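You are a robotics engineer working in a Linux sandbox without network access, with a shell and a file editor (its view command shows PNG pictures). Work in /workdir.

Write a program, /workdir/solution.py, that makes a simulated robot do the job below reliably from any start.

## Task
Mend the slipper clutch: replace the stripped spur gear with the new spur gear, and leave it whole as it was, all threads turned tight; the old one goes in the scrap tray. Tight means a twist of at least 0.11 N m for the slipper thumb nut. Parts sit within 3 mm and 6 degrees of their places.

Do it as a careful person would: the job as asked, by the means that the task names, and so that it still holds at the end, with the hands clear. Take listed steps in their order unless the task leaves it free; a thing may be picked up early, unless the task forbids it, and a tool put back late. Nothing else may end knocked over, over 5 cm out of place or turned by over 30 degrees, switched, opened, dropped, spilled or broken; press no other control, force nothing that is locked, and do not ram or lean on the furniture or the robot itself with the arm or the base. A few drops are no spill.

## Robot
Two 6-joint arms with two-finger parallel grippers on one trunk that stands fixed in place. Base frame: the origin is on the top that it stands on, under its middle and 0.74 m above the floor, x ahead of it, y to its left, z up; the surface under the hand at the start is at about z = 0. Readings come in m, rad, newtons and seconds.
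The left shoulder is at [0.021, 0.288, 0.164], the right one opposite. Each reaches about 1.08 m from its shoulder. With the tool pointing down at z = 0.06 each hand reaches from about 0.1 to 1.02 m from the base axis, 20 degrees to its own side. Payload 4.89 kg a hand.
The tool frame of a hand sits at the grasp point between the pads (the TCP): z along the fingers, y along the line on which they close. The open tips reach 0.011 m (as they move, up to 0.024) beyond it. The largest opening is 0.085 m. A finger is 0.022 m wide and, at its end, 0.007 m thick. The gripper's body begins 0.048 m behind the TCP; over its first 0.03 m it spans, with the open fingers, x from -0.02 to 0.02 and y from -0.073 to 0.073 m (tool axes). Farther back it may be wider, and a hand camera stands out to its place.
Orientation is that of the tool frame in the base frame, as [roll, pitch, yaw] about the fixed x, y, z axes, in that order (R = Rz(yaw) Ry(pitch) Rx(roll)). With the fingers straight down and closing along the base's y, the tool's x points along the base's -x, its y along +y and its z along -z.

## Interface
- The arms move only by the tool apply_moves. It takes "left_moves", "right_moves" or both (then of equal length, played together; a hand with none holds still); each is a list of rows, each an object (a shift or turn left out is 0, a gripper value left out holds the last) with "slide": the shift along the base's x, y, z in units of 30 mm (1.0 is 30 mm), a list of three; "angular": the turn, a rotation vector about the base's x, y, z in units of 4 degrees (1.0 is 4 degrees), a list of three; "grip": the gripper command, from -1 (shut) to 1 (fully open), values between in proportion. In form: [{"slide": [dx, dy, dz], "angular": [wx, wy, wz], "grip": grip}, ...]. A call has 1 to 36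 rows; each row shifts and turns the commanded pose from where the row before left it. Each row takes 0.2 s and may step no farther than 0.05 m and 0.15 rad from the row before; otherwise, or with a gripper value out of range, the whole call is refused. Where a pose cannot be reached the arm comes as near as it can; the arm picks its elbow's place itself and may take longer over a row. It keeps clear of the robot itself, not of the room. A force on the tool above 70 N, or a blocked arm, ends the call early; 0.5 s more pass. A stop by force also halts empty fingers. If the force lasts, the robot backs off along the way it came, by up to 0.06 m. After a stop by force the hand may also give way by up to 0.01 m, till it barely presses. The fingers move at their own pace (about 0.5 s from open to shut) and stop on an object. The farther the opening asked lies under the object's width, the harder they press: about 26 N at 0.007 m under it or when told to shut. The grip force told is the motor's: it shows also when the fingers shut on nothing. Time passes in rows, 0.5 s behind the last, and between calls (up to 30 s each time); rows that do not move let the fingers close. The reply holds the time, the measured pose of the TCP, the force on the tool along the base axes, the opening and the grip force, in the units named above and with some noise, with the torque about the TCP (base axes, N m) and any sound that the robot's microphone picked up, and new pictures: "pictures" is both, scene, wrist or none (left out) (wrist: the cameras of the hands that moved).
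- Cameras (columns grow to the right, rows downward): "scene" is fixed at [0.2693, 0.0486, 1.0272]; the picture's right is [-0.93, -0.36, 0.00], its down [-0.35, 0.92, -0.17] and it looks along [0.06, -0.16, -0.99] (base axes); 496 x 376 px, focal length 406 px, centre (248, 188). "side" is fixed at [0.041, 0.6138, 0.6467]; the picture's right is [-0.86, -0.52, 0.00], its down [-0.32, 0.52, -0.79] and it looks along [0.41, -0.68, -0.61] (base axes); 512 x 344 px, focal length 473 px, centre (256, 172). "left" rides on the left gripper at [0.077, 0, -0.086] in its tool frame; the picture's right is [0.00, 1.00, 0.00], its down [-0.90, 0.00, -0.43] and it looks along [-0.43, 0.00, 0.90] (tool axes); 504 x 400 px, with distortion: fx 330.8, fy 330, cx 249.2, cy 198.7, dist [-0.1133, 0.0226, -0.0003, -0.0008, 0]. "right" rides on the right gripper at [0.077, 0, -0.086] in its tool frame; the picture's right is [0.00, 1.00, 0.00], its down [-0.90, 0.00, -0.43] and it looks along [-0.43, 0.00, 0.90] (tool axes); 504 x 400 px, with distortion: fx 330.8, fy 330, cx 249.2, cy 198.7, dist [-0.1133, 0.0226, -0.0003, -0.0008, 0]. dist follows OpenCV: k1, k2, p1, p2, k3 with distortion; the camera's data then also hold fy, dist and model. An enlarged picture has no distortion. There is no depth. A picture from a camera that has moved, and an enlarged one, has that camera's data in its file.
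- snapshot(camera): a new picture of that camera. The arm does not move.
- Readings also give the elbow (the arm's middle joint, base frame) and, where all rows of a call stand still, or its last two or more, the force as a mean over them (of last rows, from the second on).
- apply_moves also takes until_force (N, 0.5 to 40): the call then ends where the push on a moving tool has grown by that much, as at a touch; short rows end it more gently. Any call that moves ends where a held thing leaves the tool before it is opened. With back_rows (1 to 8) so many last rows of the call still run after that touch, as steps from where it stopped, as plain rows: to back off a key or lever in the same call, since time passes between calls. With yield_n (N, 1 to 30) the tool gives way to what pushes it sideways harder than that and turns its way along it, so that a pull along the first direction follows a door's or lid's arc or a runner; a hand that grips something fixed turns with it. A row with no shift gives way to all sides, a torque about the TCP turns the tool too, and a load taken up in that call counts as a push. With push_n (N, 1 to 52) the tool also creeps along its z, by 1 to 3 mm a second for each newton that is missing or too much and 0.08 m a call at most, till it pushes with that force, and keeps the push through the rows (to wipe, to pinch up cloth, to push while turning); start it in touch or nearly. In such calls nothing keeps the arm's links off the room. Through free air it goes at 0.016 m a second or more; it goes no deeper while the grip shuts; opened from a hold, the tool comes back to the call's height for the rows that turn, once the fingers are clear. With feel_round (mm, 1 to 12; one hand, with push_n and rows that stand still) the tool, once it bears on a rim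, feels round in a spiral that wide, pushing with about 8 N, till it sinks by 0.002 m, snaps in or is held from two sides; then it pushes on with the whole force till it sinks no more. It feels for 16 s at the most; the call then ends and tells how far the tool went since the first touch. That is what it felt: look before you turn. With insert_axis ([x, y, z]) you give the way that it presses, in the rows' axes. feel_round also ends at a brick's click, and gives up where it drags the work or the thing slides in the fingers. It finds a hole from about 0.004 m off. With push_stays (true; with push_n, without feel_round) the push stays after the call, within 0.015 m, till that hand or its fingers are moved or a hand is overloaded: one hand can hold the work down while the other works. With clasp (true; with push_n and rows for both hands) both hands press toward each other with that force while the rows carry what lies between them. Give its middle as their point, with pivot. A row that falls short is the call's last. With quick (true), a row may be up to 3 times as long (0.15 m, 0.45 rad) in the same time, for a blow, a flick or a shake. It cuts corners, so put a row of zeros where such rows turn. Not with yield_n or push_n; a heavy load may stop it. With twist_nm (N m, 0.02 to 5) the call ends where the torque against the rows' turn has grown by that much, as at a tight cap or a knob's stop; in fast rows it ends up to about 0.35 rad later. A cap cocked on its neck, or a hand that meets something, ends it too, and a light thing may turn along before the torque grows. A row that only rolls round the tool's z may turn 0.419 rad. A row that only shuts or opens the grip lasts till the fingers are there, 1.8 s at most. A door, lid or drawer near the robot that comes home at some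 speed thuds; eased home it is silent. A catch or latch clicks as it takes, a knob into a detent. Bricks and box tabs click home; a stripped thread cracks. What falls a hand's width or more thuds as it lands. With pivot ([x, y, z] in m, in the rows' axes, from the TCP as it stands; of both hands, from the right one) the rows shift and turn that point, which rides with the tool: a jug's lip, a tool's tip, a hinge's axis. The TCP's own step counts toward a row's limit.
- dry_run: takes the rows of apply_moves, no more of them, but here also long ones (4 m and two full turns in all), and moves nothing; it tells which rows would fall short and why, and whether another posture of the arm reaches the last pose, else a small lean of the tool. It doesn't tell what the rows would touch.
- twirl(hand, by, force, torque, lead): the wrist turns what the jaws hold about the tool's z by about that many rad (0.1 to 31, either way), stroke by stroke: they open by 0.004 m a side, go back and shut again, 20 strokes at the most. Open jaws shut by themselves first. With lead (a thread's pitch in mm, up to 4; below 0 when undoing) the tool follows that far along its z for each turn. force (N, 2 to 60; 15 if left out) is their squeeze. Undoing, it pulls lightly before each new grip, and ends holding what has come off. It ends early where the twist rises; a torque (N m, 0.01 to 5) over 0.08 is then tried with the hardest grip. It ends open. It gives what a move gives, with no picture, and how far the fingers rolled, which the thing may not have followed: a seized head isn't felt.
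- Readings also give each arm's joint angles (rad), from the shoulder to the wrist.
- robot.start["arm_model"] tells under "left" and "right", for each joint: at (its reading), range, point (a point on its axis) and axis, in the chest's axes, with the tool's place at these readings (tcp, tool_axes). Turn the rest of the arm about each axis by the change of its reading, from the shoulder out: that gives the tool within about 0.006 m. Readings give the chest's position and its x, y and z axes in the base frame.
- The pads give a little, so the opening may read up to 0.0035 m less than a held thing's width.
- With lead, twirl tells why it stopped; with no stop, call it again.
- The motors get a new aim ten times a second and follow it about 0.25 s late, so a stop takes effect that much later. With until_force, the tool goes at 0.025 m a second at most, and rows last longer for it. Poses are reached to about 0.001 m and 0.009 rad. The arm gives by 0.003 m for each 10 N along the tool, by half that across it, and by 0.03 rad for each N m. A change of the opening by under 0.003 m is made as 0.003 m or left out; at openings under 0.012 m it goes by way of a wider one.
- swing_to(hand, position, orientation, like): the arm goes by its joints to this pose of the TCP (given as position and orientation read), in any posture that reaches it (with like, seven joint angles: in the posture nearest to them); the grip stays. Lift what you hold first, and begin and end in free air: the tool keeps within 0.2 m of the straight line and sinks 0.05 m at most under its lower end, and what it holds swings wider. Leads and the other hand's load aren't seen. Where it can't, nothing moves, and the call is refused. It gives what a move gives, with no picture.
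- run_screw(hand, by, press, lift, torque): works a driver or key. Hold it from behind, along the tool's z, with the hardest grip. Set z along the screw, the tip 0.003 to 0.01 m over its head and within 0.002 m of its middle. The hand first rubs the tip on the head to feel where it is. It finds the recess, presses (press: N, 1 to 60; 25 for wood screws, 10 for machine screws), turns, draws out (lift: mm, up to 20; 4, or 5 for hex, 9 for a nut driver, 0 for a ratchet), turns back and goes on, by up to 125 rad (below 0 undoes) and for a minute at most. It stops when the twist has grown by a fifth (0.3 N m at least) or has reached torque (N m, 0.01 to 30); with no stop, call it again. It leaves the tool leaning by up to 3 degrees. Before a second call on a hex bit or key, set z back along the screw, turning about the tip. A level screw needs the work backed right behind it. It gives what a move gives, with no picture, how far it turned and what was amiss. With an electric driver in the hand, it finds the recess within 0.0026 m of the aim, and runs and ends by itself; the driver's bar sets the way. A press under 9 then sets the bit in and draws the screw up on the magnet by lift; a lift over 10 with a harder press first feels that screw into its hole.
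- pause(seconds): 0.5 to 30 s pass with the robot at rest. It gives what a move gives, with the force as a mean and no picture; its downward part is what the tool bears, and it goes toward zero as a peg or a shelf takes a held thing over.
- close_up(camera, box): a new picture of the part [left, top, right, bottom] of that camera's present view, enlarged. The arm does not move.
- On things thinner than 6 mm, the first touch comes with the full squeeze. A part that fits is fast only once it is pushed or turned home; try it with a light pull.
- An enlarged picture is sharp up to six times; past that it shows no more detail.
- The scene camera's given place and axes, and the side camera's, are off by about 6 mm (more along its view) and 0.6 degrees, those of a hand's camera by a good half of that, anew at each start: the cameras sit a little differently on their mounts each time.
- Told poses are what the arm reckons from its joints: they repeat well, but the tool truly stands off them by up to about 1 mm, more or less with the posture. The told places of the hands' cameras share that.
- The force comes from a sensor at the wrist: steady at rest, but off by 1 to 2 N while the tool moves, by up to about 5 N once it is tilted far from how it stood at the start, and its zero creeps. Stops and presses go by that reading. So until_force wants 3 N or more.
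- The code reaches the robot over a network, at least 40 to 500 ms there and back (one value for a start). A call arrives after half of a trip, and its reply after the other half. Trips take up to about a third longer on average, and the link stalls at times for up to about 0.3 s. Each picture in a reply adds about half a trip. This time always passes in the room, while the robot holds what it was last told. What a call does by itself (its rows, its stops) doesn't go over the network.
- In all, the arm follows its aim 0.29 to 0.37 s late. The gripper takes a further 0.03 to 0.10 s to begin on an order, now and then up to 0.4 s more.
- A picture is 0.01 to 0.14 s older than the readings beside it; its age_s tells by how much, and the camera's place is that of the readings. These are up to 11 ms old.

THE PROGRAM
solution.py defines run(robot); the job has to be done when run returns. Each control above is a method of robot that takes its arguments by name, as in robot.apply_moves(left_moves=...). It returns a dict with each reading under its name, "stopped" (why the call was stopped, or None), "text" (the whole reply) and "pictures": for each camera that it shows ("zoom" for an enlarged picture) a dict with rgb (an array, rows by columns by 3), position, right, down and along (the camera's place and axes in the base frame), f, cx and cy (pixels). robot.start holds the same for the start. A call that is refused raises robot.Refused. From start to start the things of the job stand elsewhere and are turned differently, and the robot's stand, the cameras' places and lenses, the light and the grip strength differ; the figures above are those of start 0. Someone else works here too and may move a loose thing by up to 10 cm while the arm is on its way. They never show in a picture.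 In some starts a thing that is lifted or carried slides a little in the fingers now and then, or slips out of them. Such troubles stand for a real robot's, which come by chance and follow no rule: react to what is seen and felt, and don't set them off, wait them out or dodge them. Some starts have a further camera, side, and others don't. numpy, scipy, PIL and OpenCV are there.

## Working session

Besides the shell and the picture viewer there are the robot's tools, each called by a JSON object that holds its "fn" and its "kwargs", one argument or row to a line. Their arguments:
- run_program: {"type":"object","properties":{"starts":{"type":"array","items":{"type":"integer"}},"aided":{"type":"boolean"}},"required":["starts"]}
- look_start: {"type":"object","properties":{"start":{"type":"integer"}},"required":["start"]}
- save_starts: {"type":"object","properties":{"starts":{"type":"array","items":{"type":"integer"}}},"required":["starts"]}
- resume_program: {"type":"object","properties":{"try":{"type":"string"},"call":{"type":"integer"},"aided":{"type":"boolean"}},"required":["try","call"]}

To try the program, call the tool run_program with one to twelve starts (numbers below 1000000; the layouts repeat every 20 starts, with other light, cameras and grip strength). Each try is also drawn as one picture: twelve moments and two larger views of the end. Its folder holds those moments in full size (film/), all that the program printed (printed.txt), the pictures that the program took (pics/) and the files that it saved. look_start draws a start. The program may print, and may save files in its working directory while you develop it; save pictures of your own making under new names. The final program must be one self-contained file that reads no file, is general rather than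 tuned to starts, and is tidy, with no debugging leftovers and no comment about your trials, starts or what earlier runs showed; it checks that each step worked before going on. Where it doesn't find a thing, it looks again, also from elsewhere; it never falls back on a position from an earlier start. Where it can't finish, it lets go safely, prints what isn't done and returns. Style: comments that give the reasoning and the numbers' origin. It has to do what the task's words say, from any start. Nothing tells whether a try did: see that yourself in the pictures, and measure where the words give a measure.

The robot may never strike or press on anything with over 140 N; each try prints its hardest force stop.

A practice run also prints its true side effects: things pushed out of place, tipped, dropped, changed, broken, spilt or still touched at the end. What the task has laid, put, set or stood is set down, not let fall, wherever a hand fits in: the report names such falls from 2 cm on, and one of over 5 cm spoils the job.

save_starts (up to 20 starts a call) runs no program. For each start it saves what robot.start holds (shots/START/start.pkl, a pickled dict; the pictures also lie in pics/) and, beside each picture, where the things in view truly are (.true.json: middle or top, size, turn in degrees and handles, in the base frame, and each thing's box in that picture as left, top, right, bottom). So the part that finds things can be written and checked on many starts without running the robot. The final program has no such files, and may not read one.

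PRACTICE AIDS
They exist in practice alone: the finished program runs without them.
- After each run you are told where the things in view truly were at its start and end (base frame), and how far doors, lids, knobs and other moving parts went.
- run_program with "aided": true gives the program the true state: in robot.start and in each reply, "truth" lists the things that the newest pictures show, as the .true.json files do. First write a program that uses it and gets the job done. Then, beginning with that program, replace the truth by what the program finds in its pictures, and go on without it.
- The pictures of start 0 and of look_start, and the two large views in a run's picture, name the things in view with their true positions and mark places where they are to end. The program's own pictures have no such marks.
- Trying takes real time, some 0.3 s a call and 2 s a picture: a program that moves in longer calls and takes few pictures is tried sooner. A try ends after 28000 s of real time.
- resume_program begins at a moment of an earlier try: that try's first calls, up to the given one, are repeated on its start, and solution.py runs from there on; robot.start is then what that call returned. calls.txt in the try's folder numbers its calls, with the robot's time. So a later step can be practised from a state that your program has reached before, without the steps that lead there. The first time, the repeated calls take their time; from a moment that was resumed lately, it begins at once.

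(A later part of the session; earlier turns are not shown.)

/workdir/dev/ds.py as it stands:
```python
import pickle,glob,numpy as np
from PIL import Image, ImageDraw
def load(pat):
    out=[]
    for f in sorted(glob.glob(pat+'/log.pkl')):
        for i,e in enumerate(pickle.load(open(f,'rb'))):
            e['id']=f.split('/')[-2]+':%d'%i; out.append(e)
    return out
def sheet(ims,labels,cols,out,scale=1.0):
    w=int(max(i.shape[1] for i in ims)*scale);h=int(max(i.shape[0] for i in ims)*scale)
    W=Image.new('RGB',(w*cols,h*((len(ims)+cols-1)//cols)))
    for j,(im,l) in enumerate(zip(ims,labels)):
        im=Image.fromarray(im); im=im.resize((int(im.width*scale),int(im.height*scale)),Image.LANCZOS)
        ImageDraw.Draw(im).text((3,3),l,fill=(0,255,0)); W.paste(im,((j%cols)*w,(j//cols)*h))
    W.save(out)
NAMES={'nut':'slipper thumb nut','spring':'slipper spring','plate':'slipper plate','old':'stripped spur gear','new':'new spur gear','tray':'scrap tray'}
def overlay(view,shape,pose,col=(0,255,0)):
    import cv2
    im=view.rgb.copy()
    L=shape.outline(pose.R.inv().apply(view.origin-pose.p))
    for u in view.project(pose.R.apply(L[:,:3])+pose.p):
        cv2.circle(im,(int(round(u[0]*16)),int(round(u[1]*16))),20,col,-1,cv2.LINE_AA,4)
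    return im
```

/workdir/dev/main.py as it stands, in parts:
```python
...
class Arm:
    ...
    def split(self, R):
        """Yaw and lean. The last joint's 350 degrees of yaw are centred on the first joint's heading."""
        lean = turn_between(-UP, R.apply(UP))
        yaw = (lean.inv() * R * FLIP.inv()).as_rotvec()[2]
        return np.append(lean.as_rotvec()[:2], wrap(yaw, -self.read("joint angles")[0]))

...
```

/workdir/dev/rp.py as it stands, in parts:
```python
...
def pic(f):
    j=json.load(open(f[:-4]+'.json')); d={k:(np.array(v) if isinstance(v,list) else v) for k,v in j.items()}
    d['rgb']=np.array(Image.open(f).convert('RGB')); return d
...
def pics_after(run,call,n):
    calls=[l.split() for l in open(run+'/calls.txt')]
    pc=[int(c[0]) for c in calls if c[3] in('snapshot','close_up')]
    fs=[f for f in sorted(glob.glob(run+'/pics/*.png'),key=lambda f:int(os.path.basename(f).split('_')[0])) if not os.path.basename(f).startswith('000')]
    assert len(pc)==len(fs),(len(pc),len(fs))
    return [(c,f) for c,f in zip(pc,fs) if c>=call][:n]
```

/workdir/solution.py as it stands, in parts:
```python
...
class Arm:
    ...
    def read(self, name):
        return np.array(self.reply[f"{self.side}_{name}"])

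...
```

View /tmp/end.png

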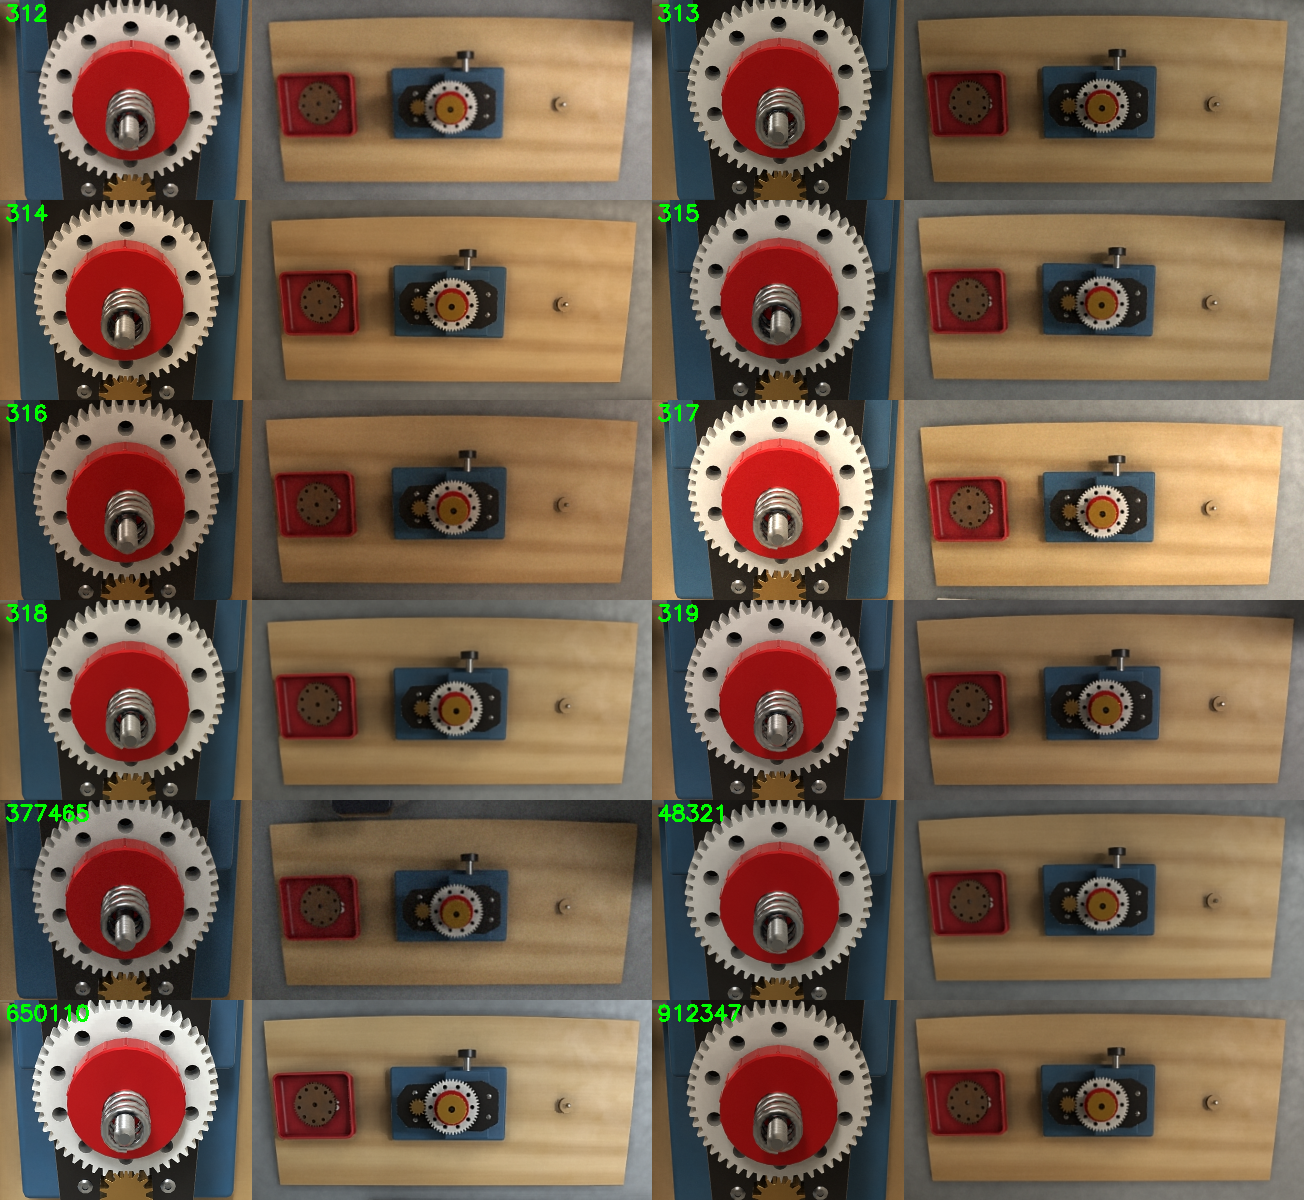

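```bash
cd /workdir; cat > /tmp/t12.py <<'EOF'
import sys; sys.path.insert(0,'dev')
from rp import *
rows=[]
for run,c0 in (('runs/045_start300',210),('runs/045_start307',205),('runs/046_start650110',237),('runs/045_start308',100)):
    fs=pics_after(run,0,999)
    i=[k for k,(c,f) in enumerate(fs) if c==c0][0]
    sel=[fs[k] for k in ((i-5,i-4,i-3,i,i+1) if '308' not in run else (i-7,i-6,i-5,i-1,i))]
    ims=[]
    for c,f in sel:
        im=cv2.resize(pic(f)['rgb'],(302,240)); cv2.putText(im,run.split('start')[1]+' #%d'%c,(5,20),0,0.6,(0,255,0),2); ims.append(im)
    rows.append(np.hstack(ims))
Image.fromarray(np.vstack(rows)).save('/tmp/t12.png')
EOF
python3 /tmp/t12.py; sed -n 72,84p runs/045_start308/calls.txt
```

```text
72 219.2 s apply_moves
73 219.3 s close_up
74 220.6 s apply_moves
75 221.5 s apply_moves
76 222.4 s apply_moves
77 223.4 s apply_moves
78 224.4 s apply_moves
79 225.5 s apply_moves
80 226.7 s apply_moves
81 227.8 s apply_moves
82 229.0 s apply_moves
83 230.2 s apply_moves
84 231.6 s apply_moves
```

View /tmp/t12.png

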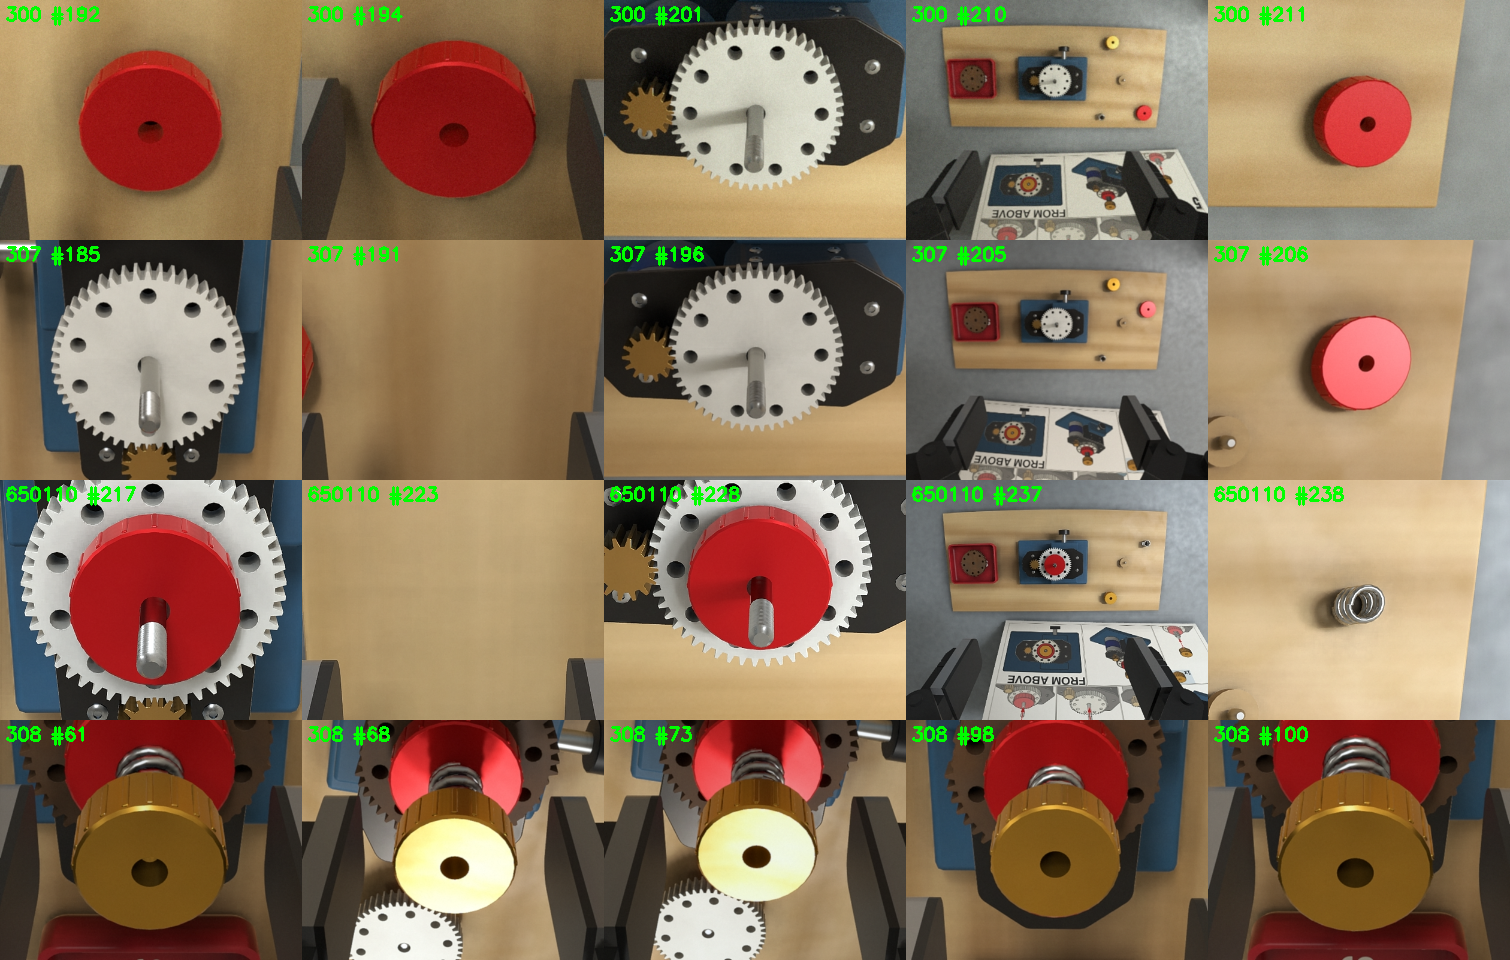

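```bash
cd /workdir; grep -n -i "trial\|earlier run\|debug\|truth\|pickle\|open(\|sleep\|TODO" solution.py; grep -n "print(" solution.py; python3 - <<'EOF'
import ast,re
src=open('/workdir/solution.py').read(); t=ast.parse(src)
names=[n.name for n in ast.walk(t) if isinstance(n,(ast.FunctionDef,ast.ClassDef))]
names+=[x.id for n in t.body if isinstance(n,ast.Assign) for tg in n.targets for x in ast.walk(tg) if isinstance(x,ast.Name)]
print('unused:',[n for n in names if len(re.findall(r'\b%s\b'%n,src))<2])
EOF
cmp solution.py runs/046_start912347/solution.py && echo "solution.py is the version that was tried"
```

```text
732:            print("Not done: " + "; ".join(name for name, _ in steps))
734:            print(f"The clutch is mended, with its thumb nut tightened to {self.twist:.2f} N m.")
744:                print(f"{name}: {setback}")
unused: []
solution.py is the version that was tried
```

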